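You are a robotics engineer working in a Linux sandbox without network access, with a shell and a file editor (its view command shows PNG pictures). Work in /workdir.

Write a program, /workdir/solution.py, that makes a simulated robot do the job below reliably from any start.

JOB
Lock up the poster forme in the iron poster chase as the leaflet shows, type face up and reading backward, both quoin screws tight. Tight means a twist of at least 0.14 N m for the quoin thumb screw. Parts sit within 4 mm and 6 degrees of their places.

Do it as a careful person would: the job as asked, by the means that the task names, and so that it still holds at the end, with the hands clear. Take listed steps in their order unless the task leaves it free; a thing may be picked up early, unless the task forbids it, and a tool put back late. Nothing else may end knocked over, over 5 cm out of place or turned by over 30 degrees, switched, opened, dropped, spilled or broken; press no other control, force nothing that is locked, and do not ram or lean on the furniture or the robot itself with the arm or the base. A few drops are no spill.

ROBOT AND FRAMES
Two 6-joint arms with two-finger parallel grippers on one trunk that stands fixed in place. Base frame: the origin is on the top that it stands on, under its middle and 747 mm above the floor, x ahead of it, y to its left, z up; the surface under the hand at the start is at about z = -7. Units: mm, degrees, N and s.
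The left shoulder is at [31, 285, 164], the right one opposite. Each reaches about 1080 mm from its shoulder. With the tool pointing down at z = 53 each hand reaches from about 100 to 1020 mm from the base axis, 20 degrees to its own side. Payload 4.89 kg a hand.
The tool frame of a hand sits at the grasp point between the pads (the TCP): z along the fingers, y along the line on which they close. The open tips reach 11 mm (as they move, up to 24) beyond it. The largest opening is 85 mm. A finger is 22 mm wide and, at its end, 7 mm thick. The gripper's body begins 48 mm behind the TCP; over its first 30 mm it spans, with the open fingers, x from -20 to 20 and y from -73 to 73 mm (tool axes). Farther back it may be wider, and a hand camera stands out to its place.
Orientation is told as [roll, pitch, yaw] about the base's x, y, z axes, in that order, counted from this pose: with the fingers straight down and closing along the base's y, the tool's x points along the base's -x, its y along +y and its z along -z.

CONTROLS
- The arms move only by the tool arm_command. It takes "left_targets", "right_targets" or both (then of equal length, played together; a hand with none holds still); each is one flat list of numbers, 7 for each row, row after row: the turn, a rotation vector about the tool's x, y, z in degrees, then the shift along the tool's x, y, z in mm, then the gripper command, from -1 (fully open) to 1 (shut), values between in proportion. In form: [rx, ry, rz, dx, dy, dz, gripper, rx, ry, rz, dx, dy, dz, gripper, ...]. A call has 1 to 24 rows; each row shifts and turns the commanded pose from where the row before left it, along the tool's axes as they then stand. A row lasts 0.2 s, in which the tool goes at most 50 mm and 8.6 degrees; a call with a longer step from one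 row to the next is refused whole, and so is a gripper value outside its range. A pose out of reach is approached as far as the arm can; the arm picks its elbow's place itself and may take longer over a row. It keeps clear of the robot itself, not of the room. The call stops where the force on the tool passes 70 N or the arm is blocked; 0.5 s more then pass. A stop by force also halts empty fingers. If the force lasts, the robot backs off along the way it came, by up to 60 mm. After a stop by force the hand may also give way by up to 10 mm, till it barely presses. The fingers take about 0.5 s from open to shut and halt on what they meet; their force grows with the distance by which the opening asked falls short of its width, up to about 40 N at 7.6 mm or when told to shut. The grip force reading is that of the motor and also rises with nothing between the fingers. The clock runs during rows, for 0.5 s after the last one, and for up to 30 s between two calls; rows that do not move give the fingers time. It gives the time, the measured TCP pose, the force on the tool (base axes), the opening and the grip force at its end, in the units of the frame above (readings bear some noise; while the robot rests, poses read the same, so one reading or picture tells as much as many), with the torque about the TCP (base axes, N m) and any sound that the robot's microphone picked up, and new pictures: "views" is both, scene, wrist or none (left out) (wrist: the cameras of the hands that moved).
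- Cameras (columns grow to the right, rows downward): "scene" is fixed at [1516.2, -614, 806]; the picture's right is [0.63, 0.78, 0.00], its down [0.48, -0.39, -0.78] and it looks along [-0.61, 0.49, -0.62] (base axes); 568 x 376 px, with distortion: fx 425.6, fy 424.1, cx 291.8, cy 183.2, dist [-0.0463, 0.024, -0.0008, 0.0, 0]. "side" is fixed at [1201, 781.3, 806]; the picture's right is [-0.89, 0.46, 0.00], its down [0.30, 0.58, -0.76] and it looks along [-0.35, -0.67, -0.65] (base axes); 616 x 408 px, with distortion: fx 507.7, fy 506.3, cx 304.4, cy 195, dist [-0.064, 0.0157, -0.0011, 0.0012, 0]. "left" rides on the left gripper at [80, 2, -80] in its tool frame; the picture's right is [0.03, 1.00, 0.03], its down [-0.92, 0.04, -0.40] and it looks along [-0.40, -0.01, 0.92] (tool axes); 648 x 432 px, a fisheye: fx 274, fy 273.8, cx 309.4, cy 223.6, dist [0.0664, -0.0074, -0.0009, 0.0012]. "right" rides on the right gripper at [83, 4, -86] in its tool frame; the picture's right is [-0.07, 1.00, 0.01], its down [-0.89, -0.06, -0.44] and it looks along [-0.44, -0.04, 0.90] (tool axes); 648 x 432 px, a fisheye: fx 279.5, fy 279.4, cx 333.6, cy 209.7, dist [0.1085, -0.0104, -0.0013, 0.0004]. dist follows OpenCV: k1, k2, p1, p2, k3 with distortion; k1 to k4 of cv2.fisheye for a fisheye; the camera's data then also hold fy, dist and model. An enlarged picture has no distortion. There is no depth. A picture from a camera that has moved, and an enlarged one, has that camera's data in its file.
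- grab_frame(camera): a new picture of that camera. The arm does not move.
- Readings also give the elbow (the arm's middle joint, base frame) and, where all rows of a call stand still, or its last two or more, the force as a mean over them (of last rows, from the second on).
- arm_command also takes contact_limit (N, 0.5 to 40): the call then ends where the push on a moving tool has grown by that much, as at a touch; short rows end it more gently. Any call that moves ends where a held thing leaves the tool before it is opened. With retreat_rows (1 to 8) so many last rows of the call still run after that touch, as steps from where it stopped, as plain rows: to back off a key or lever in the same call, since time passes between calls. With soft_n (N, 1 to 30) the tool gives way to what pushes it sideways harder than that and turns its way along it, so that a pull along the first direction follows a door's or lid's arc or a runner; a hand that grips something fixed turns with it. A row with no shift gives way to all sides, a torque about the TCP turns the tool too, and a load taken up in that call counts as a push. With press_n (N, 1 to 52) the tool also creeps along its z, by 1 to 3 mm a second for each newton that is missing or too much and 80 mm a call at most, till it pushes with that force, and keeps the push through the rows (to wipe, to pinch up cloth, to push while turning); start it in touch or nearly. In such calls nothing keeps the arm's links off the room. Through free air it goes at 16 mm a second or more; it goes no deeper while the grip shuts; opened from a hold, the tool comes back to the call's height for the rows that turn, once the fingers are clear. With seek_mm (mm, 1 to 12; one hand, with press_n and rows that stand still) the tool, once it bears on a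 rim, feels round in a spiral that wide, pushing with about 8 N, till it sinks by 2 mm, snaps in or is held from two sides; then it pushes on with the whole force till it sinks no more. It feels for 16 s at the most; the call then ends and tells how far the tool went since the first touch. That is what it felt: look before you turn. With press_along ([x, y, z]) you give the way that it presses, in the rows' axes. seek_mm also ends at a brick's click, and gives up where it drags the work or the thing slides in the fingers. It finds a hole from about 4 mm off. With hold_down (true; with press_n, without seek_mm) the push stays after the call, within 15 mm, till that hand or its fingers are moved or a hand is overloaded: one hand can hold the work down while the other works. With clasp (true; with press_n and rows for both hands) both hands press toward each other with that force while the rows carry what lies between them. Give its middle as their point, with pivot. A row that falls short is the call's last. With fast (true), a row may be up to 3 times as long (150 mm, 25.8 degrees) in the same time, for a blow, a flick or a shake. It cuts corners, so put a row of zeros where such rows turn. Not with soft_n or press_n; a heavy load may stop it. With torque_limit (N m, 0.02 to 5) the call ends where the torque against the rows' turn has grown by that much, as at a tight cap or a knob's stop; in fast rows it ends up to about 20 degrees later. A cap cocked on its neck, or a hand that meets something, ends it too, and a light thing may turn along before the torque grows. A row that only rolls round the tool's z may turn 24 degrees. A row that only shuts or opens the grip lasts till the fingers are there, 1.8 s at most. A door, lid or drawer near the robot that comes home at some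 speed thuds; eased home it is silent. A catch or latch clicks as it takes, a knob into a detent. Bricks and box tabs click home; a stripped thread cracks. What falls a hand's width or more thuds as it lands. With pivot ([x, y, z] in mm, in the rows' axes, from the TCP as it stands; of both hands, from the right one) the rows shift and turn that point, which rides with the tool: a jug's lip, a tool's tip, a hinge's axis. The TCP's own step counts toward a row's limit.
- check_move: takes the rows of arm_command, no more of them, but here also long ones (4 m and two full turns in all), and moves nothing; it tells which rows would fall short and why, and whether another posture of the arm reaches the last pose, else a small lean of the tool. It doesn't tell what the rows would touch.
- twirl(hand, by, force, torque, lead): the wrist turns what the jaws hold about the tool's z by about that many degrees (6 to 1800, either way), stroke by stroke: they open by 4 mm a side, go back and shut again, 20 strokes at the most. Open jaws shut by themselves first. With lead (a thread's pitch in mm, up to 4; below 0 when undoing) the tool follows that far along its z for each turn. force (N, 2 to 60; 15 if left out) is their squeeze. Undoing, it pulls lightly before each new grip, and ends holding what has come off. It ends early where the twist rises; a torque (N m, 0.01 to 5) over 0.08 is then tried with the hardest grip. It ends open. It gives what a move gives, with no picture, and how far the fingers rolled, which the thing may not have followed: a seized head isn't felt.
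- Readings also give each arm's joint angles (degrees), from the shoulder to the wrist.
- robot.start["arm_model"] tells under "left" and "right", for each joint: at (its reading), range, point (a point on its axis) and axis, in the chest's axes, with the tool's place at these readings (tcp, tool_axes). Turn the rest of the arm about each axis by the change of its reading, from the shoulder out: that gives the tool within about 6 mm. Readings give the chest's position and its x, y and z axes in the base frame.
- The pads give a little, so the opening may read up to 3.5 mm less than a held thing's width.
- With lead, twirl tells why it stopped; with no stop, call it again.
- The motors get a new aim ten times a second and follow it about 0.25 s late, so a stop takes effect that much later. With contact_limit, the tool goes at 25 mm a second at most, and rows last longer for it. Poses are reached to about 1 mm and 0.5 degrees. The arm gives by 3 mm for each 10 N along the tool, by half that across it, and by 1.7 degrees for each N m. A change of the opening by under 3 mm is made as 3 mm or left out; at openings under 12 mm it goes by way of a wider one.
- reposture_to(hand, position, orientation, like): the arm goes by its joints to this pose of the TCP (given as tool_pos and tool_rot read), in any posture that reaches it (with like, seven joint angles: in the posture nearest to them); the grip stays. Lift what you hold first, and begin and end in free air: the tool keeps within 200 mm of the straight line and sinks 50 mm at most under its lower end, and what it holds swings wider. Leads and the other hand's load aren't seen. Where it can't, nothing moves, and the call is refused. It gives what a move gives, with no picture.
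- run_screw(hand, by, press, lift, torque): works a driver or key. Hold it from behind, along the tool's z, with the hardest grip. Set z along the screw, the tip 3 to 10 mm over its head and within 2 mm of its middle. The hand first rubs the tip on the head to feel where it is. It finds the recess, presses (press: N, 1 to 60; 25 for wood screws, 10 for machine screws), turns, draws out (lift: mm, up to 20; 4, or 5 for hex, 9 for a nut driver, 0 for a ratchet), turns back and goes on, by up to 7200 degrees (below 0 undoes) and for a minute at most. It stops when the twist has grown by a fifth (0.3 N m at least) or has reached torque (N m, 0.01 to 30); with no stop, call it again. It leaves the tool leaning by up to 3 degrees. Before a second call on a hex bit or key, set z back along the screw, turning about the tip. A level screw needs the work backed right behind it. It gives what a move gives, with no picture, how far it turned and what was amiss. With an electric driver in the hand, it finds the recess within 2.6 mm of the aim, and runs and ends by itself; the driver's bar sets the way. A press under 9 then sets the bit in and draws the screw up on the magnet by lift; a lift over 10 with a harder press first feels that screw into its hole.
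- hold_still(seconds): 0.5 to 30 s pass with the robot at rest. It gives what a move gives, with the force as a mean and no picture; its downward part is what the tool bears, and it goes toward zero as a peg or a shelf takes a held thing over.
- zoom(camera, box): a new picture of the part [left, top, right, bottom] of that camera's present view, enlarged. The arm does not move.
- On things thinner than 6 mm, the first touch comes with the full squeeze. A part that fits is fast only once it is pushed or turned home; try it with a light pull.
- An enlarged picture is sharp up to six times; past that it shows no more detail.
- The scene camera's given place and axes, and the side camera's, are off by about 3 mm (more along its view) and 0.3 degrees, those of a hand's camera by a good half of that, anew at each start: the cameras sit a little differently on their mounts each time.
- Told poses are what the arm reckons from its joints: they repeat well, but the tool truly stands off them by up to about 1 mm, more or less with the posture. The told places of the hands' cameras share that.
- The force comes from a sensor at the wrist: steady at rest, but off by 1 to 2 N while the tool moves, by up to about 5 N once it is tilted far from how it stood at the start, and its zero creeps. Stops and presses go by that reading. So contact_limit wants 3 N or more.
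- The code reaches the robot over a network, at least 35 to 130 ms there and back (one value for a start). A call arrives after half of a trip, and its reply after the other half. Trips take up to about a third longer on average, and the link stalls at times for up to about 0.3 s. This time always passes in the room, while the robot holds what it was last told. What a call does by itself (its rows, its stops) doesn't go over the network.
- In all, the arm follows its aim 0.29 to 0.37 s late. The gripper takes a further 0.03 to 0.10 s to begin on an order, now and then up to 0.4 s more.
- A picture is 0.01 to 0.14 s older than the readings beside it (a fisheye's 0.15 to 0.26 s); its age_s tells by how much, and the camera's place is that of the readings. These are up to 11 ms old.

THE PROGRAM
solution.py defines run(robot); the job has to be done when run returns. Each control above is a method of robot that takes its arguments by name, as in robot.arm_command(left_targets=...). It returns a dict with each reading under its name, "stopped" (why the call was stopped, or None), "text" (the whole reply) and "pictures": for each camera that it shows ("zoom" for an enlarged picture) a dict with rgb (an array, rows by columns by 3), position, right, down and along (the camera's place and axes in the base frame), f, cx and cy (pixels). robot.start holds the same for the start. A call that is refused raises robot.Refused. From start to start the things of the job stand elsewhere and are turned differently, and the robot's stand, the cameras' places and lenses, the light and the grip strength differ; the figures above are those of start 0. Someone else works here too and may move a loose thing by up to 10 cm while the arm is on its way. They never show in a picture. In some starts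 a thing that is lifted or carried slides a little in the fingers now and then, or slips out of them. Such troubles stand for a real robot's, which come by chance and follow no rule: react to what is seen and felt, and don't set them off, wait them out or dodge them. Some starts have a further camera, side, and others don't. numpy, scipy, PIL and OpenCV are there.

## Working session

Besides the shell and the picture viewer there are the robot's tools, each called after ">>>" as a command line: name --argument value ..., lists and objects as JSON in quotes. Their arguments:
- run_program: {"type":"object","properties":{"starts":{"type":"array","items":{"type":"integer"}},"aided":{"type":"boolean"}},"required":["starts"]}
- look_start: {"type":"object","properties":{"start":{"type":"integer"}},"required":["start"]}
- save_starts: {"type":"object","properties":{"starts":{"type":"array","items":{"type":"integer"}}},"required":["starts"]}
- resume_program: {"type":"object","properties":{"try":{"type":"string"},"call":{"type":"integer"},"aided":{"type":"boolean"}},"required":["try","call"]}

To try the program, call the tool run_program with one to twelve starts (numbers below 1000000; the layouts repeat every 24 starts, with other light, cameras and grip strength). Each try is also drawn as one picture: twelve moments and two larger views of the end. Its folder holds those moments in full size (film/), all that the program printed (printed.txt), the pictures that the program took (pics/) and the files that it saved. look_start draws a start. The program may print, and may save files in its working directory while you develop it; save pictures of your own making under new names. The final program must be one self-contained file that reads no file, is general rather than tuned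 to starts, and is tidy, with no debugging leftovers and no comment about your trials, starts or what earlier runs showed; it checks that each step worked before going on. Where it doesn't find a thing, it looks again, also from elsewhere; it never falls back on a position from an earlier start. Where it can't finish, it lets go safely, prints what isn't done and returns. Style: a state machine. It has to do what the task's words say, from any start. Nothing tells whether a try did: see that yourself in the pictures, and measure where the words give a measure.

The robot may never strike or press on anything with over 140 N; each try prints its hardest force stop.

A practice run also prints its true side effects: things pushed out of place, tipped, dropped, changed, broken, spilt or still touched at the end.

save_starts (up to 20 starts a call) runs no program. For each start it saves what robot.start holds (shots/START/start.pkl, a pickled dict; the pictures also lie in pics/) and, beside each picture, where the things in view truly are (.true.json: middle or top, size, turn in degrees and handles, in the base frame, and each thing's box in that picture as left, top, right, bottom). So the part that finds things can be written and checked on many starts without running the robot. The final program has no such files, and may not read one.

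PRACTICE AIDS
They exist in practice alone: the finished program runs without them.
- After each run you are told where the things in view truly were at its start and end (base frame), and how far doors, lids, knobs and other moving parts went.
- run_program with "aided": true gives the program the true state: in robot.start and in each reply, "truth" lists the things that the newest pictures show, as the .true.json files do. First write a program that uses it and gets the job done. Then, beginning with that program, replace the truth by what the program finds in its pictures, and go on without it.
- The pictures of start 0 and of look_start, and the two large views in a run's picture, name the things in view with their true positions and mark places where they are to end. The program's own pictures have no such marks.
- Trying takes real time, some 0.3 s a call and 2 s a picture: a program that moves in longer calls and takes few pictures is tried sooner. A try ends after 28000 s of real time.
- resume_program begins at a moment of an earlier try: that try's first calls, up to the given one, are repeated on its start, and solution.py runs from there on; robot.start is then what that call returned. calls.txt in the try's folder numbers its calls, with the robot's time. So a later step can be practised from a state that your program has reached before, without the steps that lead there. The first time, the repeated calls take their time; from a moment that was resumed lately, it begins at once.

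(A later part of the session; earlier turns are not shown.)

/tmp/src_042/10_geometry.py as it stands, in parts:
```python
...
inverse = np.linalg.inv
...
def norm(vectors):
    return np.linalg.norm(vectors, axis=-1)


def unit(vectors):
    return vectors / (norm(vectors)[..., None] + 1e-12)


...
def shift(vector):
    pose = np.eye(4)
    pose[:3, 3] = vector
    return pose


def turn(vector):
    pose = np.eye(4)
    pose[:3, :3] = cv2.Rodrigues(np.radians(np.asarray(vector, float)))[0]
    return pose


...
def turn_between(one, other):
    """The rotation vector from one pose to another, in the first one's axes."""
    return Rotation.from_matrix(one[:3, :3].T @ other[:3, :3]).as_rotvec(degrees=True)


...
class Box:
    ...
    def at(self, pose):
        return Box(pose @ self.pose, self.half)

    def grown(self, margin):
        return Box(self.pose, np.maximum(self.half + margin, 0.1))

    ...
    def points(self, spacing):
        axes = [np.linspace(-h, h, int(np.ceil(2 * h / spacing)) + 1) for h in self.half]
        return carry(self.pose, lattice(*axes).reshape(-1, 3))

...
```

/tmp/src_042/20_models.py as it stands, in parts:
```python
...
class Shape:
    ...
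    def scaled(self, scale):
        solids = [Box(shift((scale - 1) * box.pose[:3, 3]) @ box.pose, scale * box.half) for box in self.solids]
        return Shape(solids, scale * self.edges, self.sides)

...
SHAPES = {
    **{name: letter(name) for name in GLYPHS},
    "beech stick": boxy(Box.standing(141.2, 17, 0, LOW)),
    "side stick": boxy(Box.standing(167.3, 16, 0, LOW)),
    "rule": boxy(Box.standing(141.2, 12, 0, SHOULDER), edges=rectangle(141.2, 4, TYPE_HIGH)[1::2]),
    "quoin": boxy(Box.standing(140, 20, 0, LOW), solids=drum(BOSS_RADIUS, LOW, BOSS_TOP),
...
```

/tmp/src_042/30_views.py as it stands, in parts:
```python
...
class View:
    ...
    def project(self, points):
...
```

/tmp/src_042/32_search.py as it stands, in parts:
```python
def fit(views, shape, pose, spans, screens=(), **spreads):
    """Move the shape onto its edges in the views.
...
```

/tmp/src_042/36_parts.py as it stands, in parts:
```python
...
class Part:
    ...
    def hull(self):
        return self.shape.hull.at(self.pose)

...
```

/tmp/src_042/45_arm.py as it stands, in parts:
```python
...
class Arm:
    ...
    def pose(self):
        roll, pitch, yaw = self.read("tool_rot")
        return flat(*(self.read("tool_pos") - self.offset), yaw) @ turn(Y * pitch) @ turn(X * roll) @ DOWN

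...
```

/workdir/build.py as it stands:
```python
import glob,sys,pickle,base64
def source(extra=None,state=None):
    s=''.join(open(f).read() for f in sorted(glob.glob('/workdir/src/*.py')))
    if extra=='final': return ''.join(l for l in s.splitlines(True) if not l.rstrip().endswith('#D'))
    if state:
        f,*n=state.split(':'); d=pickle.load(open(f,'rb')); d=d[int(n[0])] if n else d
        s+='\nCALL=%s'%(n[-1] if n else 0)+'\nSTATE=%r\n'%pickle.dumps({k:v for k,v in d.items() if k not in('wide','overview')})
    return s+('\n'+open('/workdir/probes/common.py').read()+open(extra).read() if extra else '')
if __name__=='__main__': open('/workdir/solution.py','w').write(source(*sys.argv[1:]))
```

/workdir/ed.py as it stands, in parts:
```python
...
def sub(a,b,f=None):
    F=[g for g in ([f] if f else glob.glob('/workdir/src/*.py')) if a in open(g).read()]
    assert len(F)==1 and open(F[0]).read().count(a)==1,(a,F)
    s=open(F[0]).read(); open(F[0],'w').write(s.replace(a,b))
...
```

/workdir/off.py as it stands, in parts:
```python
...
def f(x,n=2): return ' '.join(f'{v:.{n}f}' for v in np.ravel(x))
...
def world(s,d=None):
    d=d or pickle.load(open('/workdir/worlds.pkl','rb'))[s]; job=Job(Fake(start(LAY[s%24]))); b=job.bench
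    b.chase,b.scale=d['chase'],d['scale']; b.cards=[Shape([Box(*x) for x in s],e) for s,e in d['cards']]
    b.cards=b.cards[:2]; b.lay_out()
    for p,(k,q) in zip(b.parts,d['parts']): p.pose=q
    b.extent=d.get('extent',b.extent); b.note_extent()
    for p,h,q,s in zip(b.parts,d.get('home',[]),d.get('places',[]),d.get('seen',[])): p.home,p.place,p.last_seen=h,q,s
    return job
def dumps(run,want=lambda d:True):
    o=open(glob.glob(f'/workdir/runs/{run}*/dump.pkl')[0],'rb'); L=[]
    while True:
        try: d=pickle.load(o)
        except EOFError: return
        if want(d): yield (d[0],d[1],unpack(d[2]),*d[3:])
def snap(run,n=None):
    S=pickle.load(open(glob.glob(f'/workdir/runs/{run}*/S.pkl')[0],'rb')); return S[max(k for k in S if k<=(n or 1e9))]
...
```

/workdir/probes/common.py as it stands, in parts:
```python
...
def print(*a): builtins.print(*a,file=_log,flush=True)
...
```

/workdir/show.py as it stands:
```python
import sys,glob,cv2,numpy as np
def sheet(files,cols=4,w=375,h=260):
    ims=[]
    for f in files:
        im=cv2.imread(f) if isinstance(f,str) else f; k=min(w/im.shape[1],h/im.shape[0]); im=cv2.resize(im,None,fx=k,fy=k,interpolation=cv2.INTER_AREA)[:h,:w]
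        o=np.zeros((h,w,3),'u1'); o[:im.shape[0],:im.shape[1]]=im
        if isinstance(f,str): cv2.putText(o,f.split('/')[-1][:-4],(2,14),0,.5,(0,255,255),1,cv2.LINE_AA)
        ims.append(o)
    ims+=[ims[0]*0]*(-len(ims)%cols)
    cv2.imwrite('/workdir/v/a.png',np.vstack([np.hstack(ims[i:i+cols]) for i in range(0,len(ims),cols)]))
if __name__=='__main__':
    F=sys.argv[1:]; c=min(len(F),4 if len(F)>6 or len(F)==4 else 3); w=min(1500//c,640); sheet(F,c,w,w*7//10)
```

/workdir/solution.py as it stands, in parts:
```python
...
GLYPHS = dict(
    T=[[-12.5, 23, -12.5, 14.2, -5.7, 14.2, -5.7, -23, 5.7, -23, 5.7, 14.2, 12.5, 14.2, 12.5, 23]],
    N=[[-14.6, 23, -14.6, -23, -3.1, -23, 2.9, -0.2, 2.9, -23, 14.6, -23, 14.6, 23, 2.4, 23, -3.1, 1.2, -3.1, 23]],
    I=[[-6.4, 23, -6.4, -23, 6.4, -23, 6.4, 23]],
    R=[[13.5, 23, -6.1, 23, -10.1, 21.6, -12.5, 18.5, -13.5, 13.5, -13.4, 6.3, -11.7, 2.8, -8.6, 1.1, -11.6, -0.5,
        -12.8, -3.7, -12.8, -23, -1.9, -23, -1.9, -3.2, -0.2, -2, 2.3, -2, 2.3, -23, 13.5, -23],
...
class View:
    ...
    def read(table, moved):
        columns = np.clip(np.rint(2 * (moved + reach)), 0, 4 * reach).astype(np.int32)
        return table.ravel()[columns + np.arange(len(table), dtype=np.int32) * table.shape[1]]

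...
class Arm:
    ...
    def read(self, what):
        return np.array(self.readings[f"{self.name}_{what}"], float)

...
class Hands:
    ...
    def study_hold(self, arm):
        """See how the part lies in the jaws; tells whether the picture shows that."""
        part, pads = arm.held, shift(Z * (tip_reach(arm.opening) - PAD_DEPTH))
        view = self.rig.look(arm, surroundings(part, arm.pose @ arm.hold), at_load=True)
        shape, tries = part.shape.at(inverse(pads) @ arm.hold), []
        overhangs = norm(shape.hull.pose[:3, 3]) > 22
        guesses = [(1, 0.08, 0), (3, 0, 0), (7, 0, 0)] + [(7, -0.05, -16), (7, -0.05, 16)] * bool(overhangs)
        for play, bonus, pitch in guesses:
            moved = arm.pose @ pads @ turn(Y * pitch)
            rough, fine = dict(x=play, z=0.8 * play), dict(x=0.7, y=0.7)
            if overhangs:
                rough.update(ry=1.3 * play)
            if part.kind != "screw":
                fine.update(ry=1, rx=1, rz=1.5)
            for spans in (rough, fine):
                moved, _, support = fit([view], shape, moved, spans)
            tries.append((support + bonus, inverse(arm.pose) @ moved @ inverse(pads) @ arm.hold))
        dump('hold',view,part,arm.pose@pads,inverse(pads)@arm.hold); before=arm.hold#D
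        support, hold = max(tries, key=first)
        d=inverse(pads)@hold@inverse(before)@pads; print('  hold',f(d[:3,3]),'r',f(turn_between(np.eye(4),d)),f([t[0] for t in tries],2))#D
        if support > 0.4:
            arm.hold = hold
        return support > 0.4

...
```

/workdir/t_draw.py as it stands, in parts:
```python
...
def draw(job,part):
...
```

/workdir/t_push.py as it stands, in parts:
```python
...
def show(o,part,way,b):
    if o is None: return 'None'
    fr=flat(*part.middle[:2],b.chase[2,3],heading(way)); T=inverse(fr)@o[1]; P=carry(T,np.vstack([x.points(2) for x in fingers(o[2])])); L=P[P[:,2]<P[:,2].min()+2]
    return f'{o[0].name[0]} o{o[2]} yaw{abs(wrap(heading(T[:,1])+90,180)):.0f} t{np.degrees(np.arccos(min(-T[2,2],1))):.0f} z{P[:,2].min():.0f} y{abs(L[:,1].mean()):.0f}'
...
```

View /workdir/v/a.png

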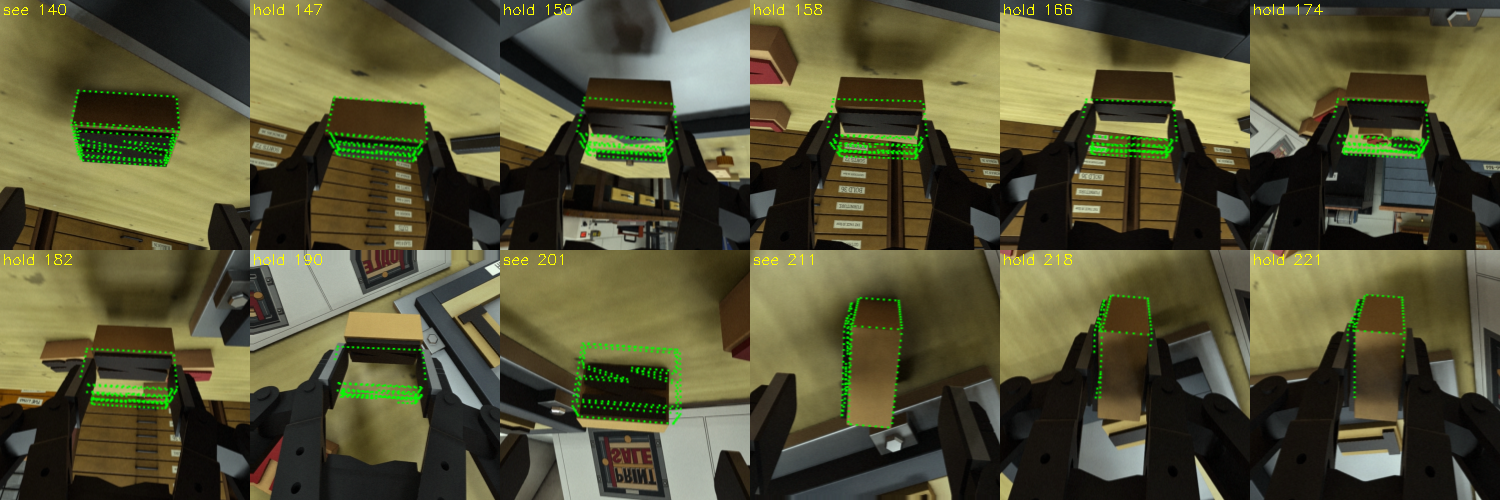

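```bash
cd /workdir && export OMP_NUM_THREADS=1 OPENBLAS_NUM_THREADS=1; cat > t_hold.py <<'E'
from off import *
import show
ims=[]
for run in sorted(glob.glob('runs/'+sys.argv[1]+'*')):
    run=run[5:]
    try: b=world(int(run.split('start')[1]),snap(run)).bench
    except Exception as e: print(run,e); continue
    for d in dumps(run,lambda d:d[0]=='hold'):
        _,call,view,kind,P,H=d; sh=SHAPES[kind].scaled(b.scale); shape=sh.at(H)
        overhangs = norm(shape.hull.pose[:3, 3]) > 22
        def g(play,pitch,sag):
            down=-P[2,:3]*[1,0,1]
            moved=P@shift(sag*unit(down))@turn(Y*pitch)
            rough, fine = dict(x=play, z=0.8 * play), dict(x=0.7, y=0.7)
            if overhangs: rough.update(ry=1.3 * play)
            if kind != "screw": fine.update(ry=1, rx=1, rz=1.5)
            for spans in (rough, fine): moved, _, support = fit([view], shape, moved, spans)
            return support,moved
        old=[(s+bo,m) for (s,m),bo in [(g(p,pi,0),bo) for p,bo,pi in [(1, 0.08, 0), (3, 0, 0), (7, 0, 0)] + [(7, -0.05, -16), (7, -0.05, 16)] * bool(overhangs)]]
        o=max(old,key=first)
        if o[0]>0.66: continue
        new=[g(5,0,s) for s in (9,16)]
        n=max(new,key=first)
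        if n[0]>o[0]-0.02:
            print(run,call,kind,f(o[0]),f([x[0] for x in new]),f((inverse(P)@n[1])[:3,3],1),flush=True)
            T=n[1]@H; v=view
            uv=v.project(sh.hull.at(T).grown(20).points(1e3)); c=(uv.min(0)+uv.max(0))/2; h=np.ptp(uv,axis=0).max()/2; k=125/h
            im=draw(v,[(sh,T)],k); im=cv2.getRectSubPix(im,(250,250),tuple(map(float,c*k))); cv2.putText(im,f'{run[9:]} {call} {o[0]:.2f} {n[0]:.2f}',(2,14),0,.5,(0,255,255),1); ims.append(im)
show.sheet(ims[:24],6,250,250)
E
time python t_hold.py 04[12]
```

```text
041_start221 829 quoin 0.52 0.75 0.34 -4.1 -1.2 7.4
041_start227 749 beech stick 0.08 0.66 0.66 -4.2 -0.2 6.1
041_start227 752 beech stick 0.57 0.72 0.55 -3.0 -0.5 3.6
042_start229 299 rule 0.08 0.00 0.27 4.2 0.0 14.5
042_start229 303 rule 0.08 0.00 0.25 1.9 -0.3 16.3
042_start229 753 side stick 0.08 0.00 0.33 -0.0 -0.9 16.7
042_start233 102 beech stick 0.44 0.43 0.56 -2.2 0.0 25.4
042_start244 150 N 0.50 0.48 0.49 7.8 0.2 12.8
042_start244 158 N 0.47 0.54 0.57 8.7 0.7 12.6
042_start244 190 N 0.26 0.23 0.29 -16.4 -0.7 6.0
042_start244 261 N 0.35 0.63 0.63 0.3 -0.2 13.3
042_start244 264 N 0.39 0.60 0.65 0.6 -0.1 13.4
042_start244 272 N 0.37 0.59 0.66 0.8 -0.1 13.5
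042_start244 280 N 0.41 0.66 0.65 0.6 -0.0 13.1
real	1m7.354s
user	1m0.192s
sys	0m6.745s
```

View /workdir/v/a.png

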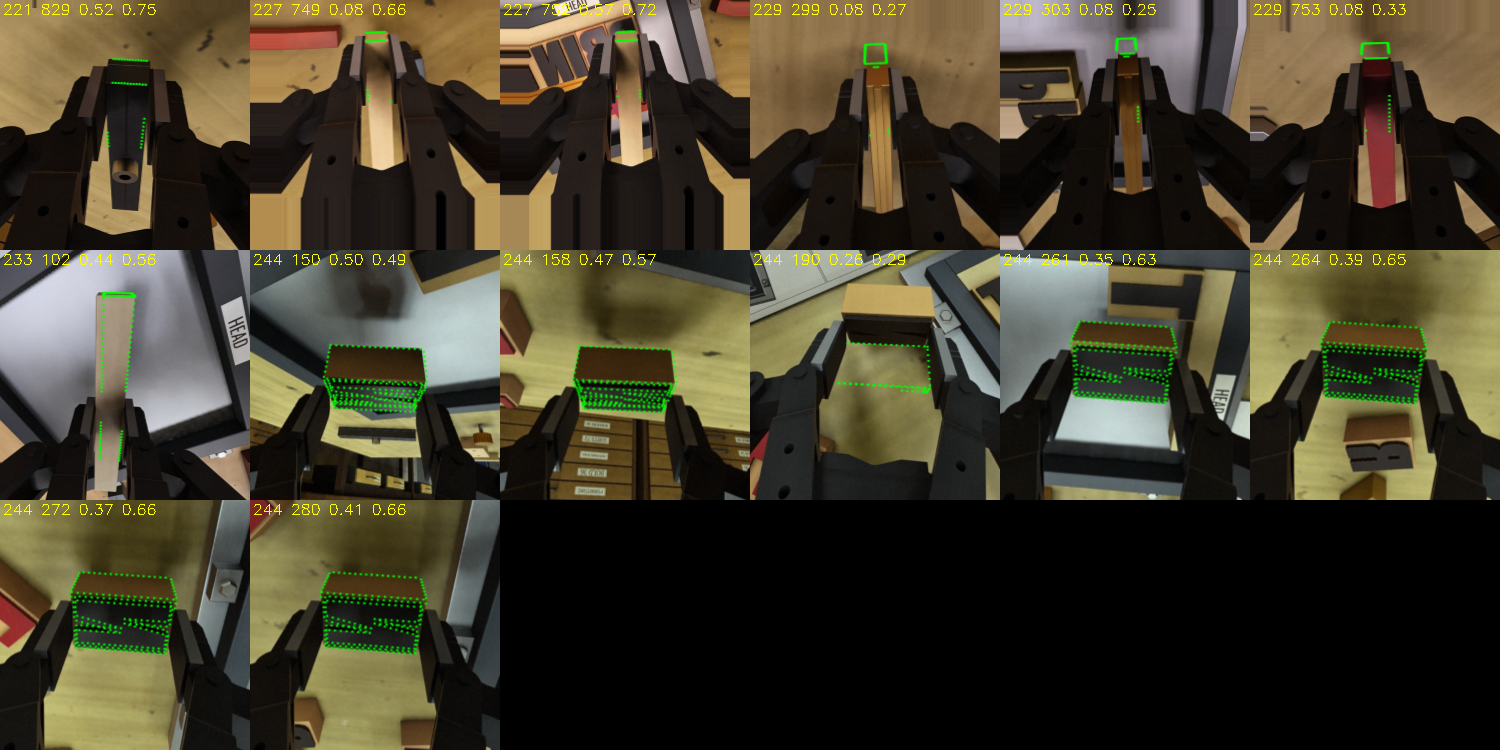

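```bash
cd /workdir && export OMP_NUM_THREADS=1 OPENBLAS_NUM_THREADS=1; cat > t.py <<'E'
from off import *
run='042_start244'; b=world(244,snap(run)).bench; H0=None
for d in dumps(run,lambda d:d[0]=='hold' and 150<=d[1]<=190):
    _,call,view,kind,P,H=d; H0=H if H0 is None else H0; sh=SHAPES[kind].scaled(b.scale); shape=sh.at(H0)
    for sag,pitch in [(14,0),(14,-12),(14,12),(20,0)]:
        moved=shift(Z*-sag)@P@turn(Y*pitch)
        for spans in (dict(x=7,z=5.6),dict(x=.7,y=.7,ry=1,rx=1,rz=1.5)): moved,_,s=fit([view],shape,moved,spans)
        print(call,sag,pitch,f(s),f((inverse(P)@moved)[:3,3],1),f(turn_between(P,moved),1))
E
python t.py
```

```text
150 14 0 0.48 7.7 0.2 13.0 0.7 -1.5 -1.2
150 14 -12 0.54 7.0 -0.1 13.3 0.3 -11.5 -1.7
150 14 12 0.45 8.2 -0.2 16.0 0.3 11.1 -1.3
150 20 0 0.53 7.5 -0.1 13.4 -0.2 -2.8 -1.3
158 14 0 0.69 6.9 -0.2 14.4 1.1 -2.2 -1.5
158 14 -12 0.52 6.3 -0.3 10.0 0.1 -12.0 -1.9
158 14 12 0.42 6.8 -0.5 16.9 1.3 12.0 -1.0
158 20 0 0.69 6.9 -0.2 14.4 1.0 -2.3 -1.5
166 14 0 0.70 7.7 -0.3 14.4 1.1 -0.2 -1.5
166 14 -12 0.37 6.9 -0.7 11.5 0.5 -12.6 0.7
166 14 12 0.42 7.3 -0.1 16.2 0.4 12.4 -2.0
166 20 0 0.70 7.7 -0.3 14.3 1.1 -0.2 -1.5
174 14 0 0.45 7.3 -0.4 15.2 0.4 -1.2 1.0
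174 14 -12 0.55 5.8 -0.1 12.7 1.3 -12.5 -0.8
174 14 12 0.51 6.8 0.2 18.0 -0.3 10.3 -1.3
174 20 0 0.49 7.7 -0.2 15.6 1.4 -0.7 -1.2
182 14 0 0.47 9.9 -1.4 7.6 0.3 -0.8 -1.7
182 14 -12 0.54 6.2 -0.2 12.2 0.1 -12.0 -2.0
182 14 12 0.46 7.2 -0.0 17.1 -0.0 10.1 -1.6
182 20 0 0.44 6.1 -0.4 16.0 1.0 -0.9 -1.3
190 14 0 0.28 -2.6 1.2 12.0 0.6 0.7 -0.2
190 14 -12 0.30 -15.1 -0.1 13.3 0.5 -12.3 -1.4
190 14 12 0.25 -9.2 0.4 11.0 0.0 11.7 -1.6
190 20 0 0.27 -7.8 1.7 18.2 0.2 1.1 -0.5
```

```bash
cd /workdir && export OMP_NUM_THREADS=1 OPENBLAS_NUM_THREADS=1; cat ed.py; cat > e.py <<'E'
from ed import *
sub('''        guesses = [(1, 0.08, 0), (3, 0, 0), (7, 0, 0)] + [(7, -0.05, -16), (7, -0.05, 16)] * bool(overhangs)
        for play, bonus, pitch in guesses:
            moved = arm.pose @ pads @ turn(Y * pitch)
''','''        guesses = [(play, bonus, arm.pose @ pads) for play, bonus in ((1, 0.08), (3, 0), (7, 0))]
        if overhangs:
            guesses += [(7, -0.05, arm.pose @ pads @ turn(Y * pitch)) for pitch in (-16, 16)]
        if part.kind in GLYPHS:
            guesses += [(7, -0.03, shift(Z * -14) @ arm.pose @ pads)]
        for play, bonus, moved in guesses:
''')
E
python e.py; python build.py final; awk 'length>120' solution.py; cat t_job.py; cat probes/full.py probes/common.py
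```

```text
import glob
def sub(a,b,f=None):
    F=[g for g in ([f] if f else glob.glob('/workdir/src/*.py')) if a in open(g).read()]
    assert len(F)==1 and open(F[0]).read().count(a)==1,(a,F)
    s=open(F[0]).read(); open(F[0],'w').write(s.replace(a,b))
def cut(a,z,b):
    F=[g for g in glob.glob('/workdir/src/*.py') if a in open(g).read()]
    assert len(F)==1 and open(F[0]).read().count(a)==1,(a,F)
    s=open(F[0]).read(); i=s.index(a); j=s.index(z,i+1) if z else len(s); open(F[0],'w').write(s[:i]+b+s[j:])
from off import *
import off
from multiprocessing import Pool
cv2.setNumThreads(1)
off.note=off.say=lambda *a:None; off.STRETCH=float(os.environ.get("ST",off.STRETCH))
def pickworld(s):
    G=[os.path.basename(g) for g in sorted(glob.glob('runs/03[56]_*')+glob.glob('runs/04*')) if int(g.split('start')[1])%24==s%24 and 'calibrated' in open(g+'/log.txt').read(900)]
    k=s//24%(len(G)+1)
    if not k: return world(s%24)
    S=pickle.load(open(f'runs/{G[k-1]}/S.pkl','rb')); return world(s%24,next(S[n] for n in sorted(S) if sum(q is not None for _,q in S[n]['parts'])>10))
def one(s):
    job=pickworld(s); b=job.bench; out=[]; t0=time.time(); rng=np.random.default_rng(s); P=job.planner
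    off.print=lambda *a: out.append('<'+a[0][:60]+'>') if a[0].startswith(('Set','Not')) else None
    def scatter(p,c,r):
        while True:
            T=flat(*(c[:2]+rng.uniform(.4,1)*r*toward(rng.uniform(0,360))[:2]),b.top,rng.uniform(0,360) if p.pose is None else heading(p.pose[:,0])+rng.uniform(-20,20))
            if not any(p.shape.hull.grown(8).at(T).meets(x) for x in b.low([p])+BASES) and min(norm(T[:2,3]-[60,y]) for y in(420,-420))<1075: p.pose=T; return
    for p in b.steps:
        if p.pose is None: scatter(p,carry(b.chase,[400,-40,0]),150)
    if s>=24:
        for i in rng.choice(17,3,replace=False): scatter(b.steps[i],b.steps[i].middle,90)
    b.note_extent()
    class H:
        def pick(s,arm,p,g): arm.held,arm.hold,arm.gripped=p,inverse(g.squared.pose),g.width; out.append(p.kind[:2]+':'+arm.name[0]+'~'*any(g.lean))
        def put_aside(s,m): m.arm.held=None; m.part.pose=m.goal; out[-1]+='b' if b.in_chase(m.part.middle) else '_'
        def put_in(s,m):
            m.arm.held=None; m.part.pose=b.settled(m.part,shift(-2.5*m.setting.slid*m.part.place[:3,0])@m.goal); out.pop()
        def hand_over(s,m): m.arm.held=None; out.append('HAND'); s.pick(m.onward.arm,m.part,m.onward.grasp)
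        def seat(s,m): m.arm.held=None; m.part.pose=m.part.place@shift(-7*Z); out.pop()
        def tighten(s,p,q):
            a,g=P.turning_hold(p,p.place@shift(-13.5*Z)); out.extend([f'<tilt {g.cost}>']*(g.cost>0))
            p.home=True
        def push(s,p,way,short,*a): p.pose=shift(way*(way@(p.place-p.pose)[:3,3]-short))@p.pose; p.home=not short
        def look_at(s,*a): pass
        def drag(s,p,arm,pose,way): p.pose=shift(way)@p.pose; out.append("drag")
        def sweep(s,k):
            p=k.part; p.pose=k.end; c=p.middle
            for _ in range(20):
                a=(2+.05*norm(k.way))*(3 if rng.random()<.15 else 1); T=flat(*(c[:2]+a*rng.normal(size=2)),0,a*rng.normal())@shift(-c*[1,1,0])@k.end
                if not any(p.shape.hull.at(T).meets(x) for x in b.low([p,k.arm.held])): p.pose=T; break
            out.append(f'({k.part.kind[:2]}{k.gain:.0f})')
    job.hands=H(); job.raking_from=int(os.environ.get("RF",job.raking_from))
    def inspect(): job.inspected=job.part.kind if job.part else 'all'; return State.CHOOSE
    job.inspect=inspect; job.leave=lambda:State.END; job.recover=lambda:job.free_hand(job.busy_arm) if job.busy_arm else State.CHOOSE; off.PATIENCE=15
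    job.run(State.CHOOSE); ok=all(p.near_place(4,6) for p in b.steps)
    print(s,'ok' if ok else 'FAIL',f(time.time()-t0,0),' '.join(out)[:400],flush=True)
    if not ok: cv2.imwrite(f'v/rake{s}.png',plot(job,[p for p in b.loose() if not P.in_reach(p,p.pose)])); pickle.dump([p.pose for p in b.parts],open(f'v/fail{s}.pkl','wb'))
with Pool(2) as P: P.map(one,[int(a) for a in sys.argv[1:]] or range(24),1)
def main(robot):
    job=Job(robot)
    if 'STATE' in globals(): restore(job,pickle.loads(STATE)); job.run(State.CHOOSE)
    else: job.run()
import pickle,time
def pack(v): return dict(picture={**v.picture,'rgb':cv2.imencode('.png',v.picture['rgb'])[1]},tool=v.tool,pose=v.pose,screens=[(b.pose,b.half) for b in v.screens])
def f(x,n=1): return ' '.join(f'{v:.{n}f}' for v in np.ravel(x))
def snapshot(job):
    b=job.bench
    return dict(chase=b.chase,scale=b.scale,cards=[([(x.pose,x.half) for x in c.solids],c.edges) for c in b.cards],parts=[(p.kind,p.pose) for p in b.parts],arms=[(a.correction,a.offset) for a in job.rig.arms],home=[p.home for p in b.parts],extent=b.extent,places=[p.place for p in b.parts],seen=[p.last_seen for p in b.parts])
def restore(job,d):
    b=job.bench; b.chase,b.scale=d['chase'],d['scale']; b.cards=[Shape([Box(*x) for x in s],e) for s,e in d['cards']]
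    b.cards=b.cards[:2]; b.lay_out()
    for p,(k,q) in zip(b.parts,d['parts']): p.pose=q
    b.extent=d.get('extent',b.extent); b.note_extent()
    for p,h,q,s in zip(b.parts,d.get('home',[]),d.get('places',[]),d.get('seen',[])): p.home,p.place,p.last_seen=h,q,s
    for a,(c,o) in zip(job.rig.arms,d['arms']): a.correction,a.offset=c,o
import builtins,traceback
_log=open('log.txt','w') if __name__!='solution' else None
def print(*a): builtins.print(*a,file=_log,flush=True)
say=builtins.print
def run(robot):
    try: main(robot)
    except Exception as e:
        print(traceback.format_exc()); say('EXC',repr(e)[:150])
if 'STATE' in globals():
    _init=Job.__init__
    def _resumed(self,robot):
        pics={}
        for c in ('scene','left','right'): pics.update(robot.grab_frame(camera=c)['pictures'])
        robot.start={**robot.hold_still(seconds=0.5),'pictures':pics}; _init(self,robot); _n[0]=CALL+4
    Job.__init__=_resumed
_S={}; _n=[0]
def note(job,state):
    if job.bench.parts: _S[_n[0]]=snapshot(job); pickle.dump(_S,open('S.pkl','wb'))
    if state.name not in('CHOOSE','DELIVER','FETCH'): print(f'[{_n[0]}]',state.name,job.part and job.part.kind,'t',job.rig.arms[0].readings['t'])
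_call=Arm.call
def _counted(self,control,**a):
    _n[0]+=1; r=_call(self,control,**a)
    x=' '.join(l for l in r['text'].split('\n') if not l.startswith(('left_','right_','chest','t:','left j','right j','hardest','stops so')))
    if 'leant' in x or r['stopped'] and 'contact' not in r['stopped'] and 'as was asked' not in r['stopped']: print('  !!',_n[0],x[:200])
    if control not in('zoom','grab_frame'): builtins.print(_n[0],self.name,control,f(self.pose[:3,3]),'P',f(self.posture,0),'F',f(self.force),'o',self.opening,x,file=_log2,flush=True)
    return r
_log2=open('calls2.txt','w') if _log else None
def dump(tag,view,part,*rest):
    with open('dump.pkl','ab') as o: pickle.dump((tag,_n[0],{**pack(view),'picture':{**view.picture,'rgb':cv2.imencode('.jpg',view.picture['rgb'],[1,97,cv2.IMWRITE_JPEG_SAMPLING_FACTOR,cv2.IMWRITE_JPEG_SAMPLING_FACTOR_444])[1]}},part.kind,*rest),o)
Arm.call=_counted
```

```bash
cd /workdir && export OMP_NUM_THREADS=1 OPENBLAS_NUM_THREADS=1; time timeout 560 python t_job.py 0 1 2 3 4 5 6 7 8 9 10 11 2>&1 | cut -c1-220
```

```text
1 ok 31 si:l (qu74)_ A:r_ qu:l_ qu:r~_
0 ok 68 be:lb si:lb si:r_ si:r (I46) (R43) (R55) (P98) (P13)_ I:r_ ru:l_ P:lb E:r_ be:l~_ si:r_ qu:l_ sc:l_
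2 ok 50 ru:l_ si:l_ si:l (qu124)_ S:r_ be:r_ qu:r_ sc:l_
3 ok 39 be:lb ru:rb si:r (qu24)_ A:r_ be:lb si:r_ qu:r_ sc:l_
4 ok 58 be:r_ N:rb I:r~_ ru:rb (qu16) be:lb be:r (L56)_ si:l~_ qu:l_ sc:l_
5 ok 56 be:lb ru:l~_ (si104) si:l (E87)_ si:lb si:r (A45) (A92)_ E:r_ S:r_ qu:l_
6 ok 55 be:lb be:l (R111) (ru59) (ru84) (si62) (qu68)_ R:r_ (ru7) ru:r_ E:r_ be:l_ qu:l_ <tilt 2>
7 ok 85 P:r_ ru:l_ be:l~b be:r (qu53) (qu107)_ L:r_ sc:l_ (qu93) qu:l_ qu:r~b sc:l_
9 ok 15 qu:r~_
8 ok 80 be:lb be:l HAND be:r (T104) (N97) (N62) (si85)_ I:r_ R:r_ P:r_ (qu62) be:r (S56)_ be:rb be:l (qu25)_ be:l_ si:l_ qu:lb <tilt 2>
10 ok 20 ru:r~b si:l_ qu:l_
11 ok 42 be:l_ si:l_ si:r (I25) (I95) (L92) (be74)_ S:r_ be:lb qu:l_
real	5m16.726s
user	9m45.539s
sys	0m8.618s
```

```bash
cd /workdir && cp -r src /tmp/src_043 && python build.py probes/full.py && python -c "import ast;ast.parse(open('solution.py').read())"
```

```text
(no output)
```

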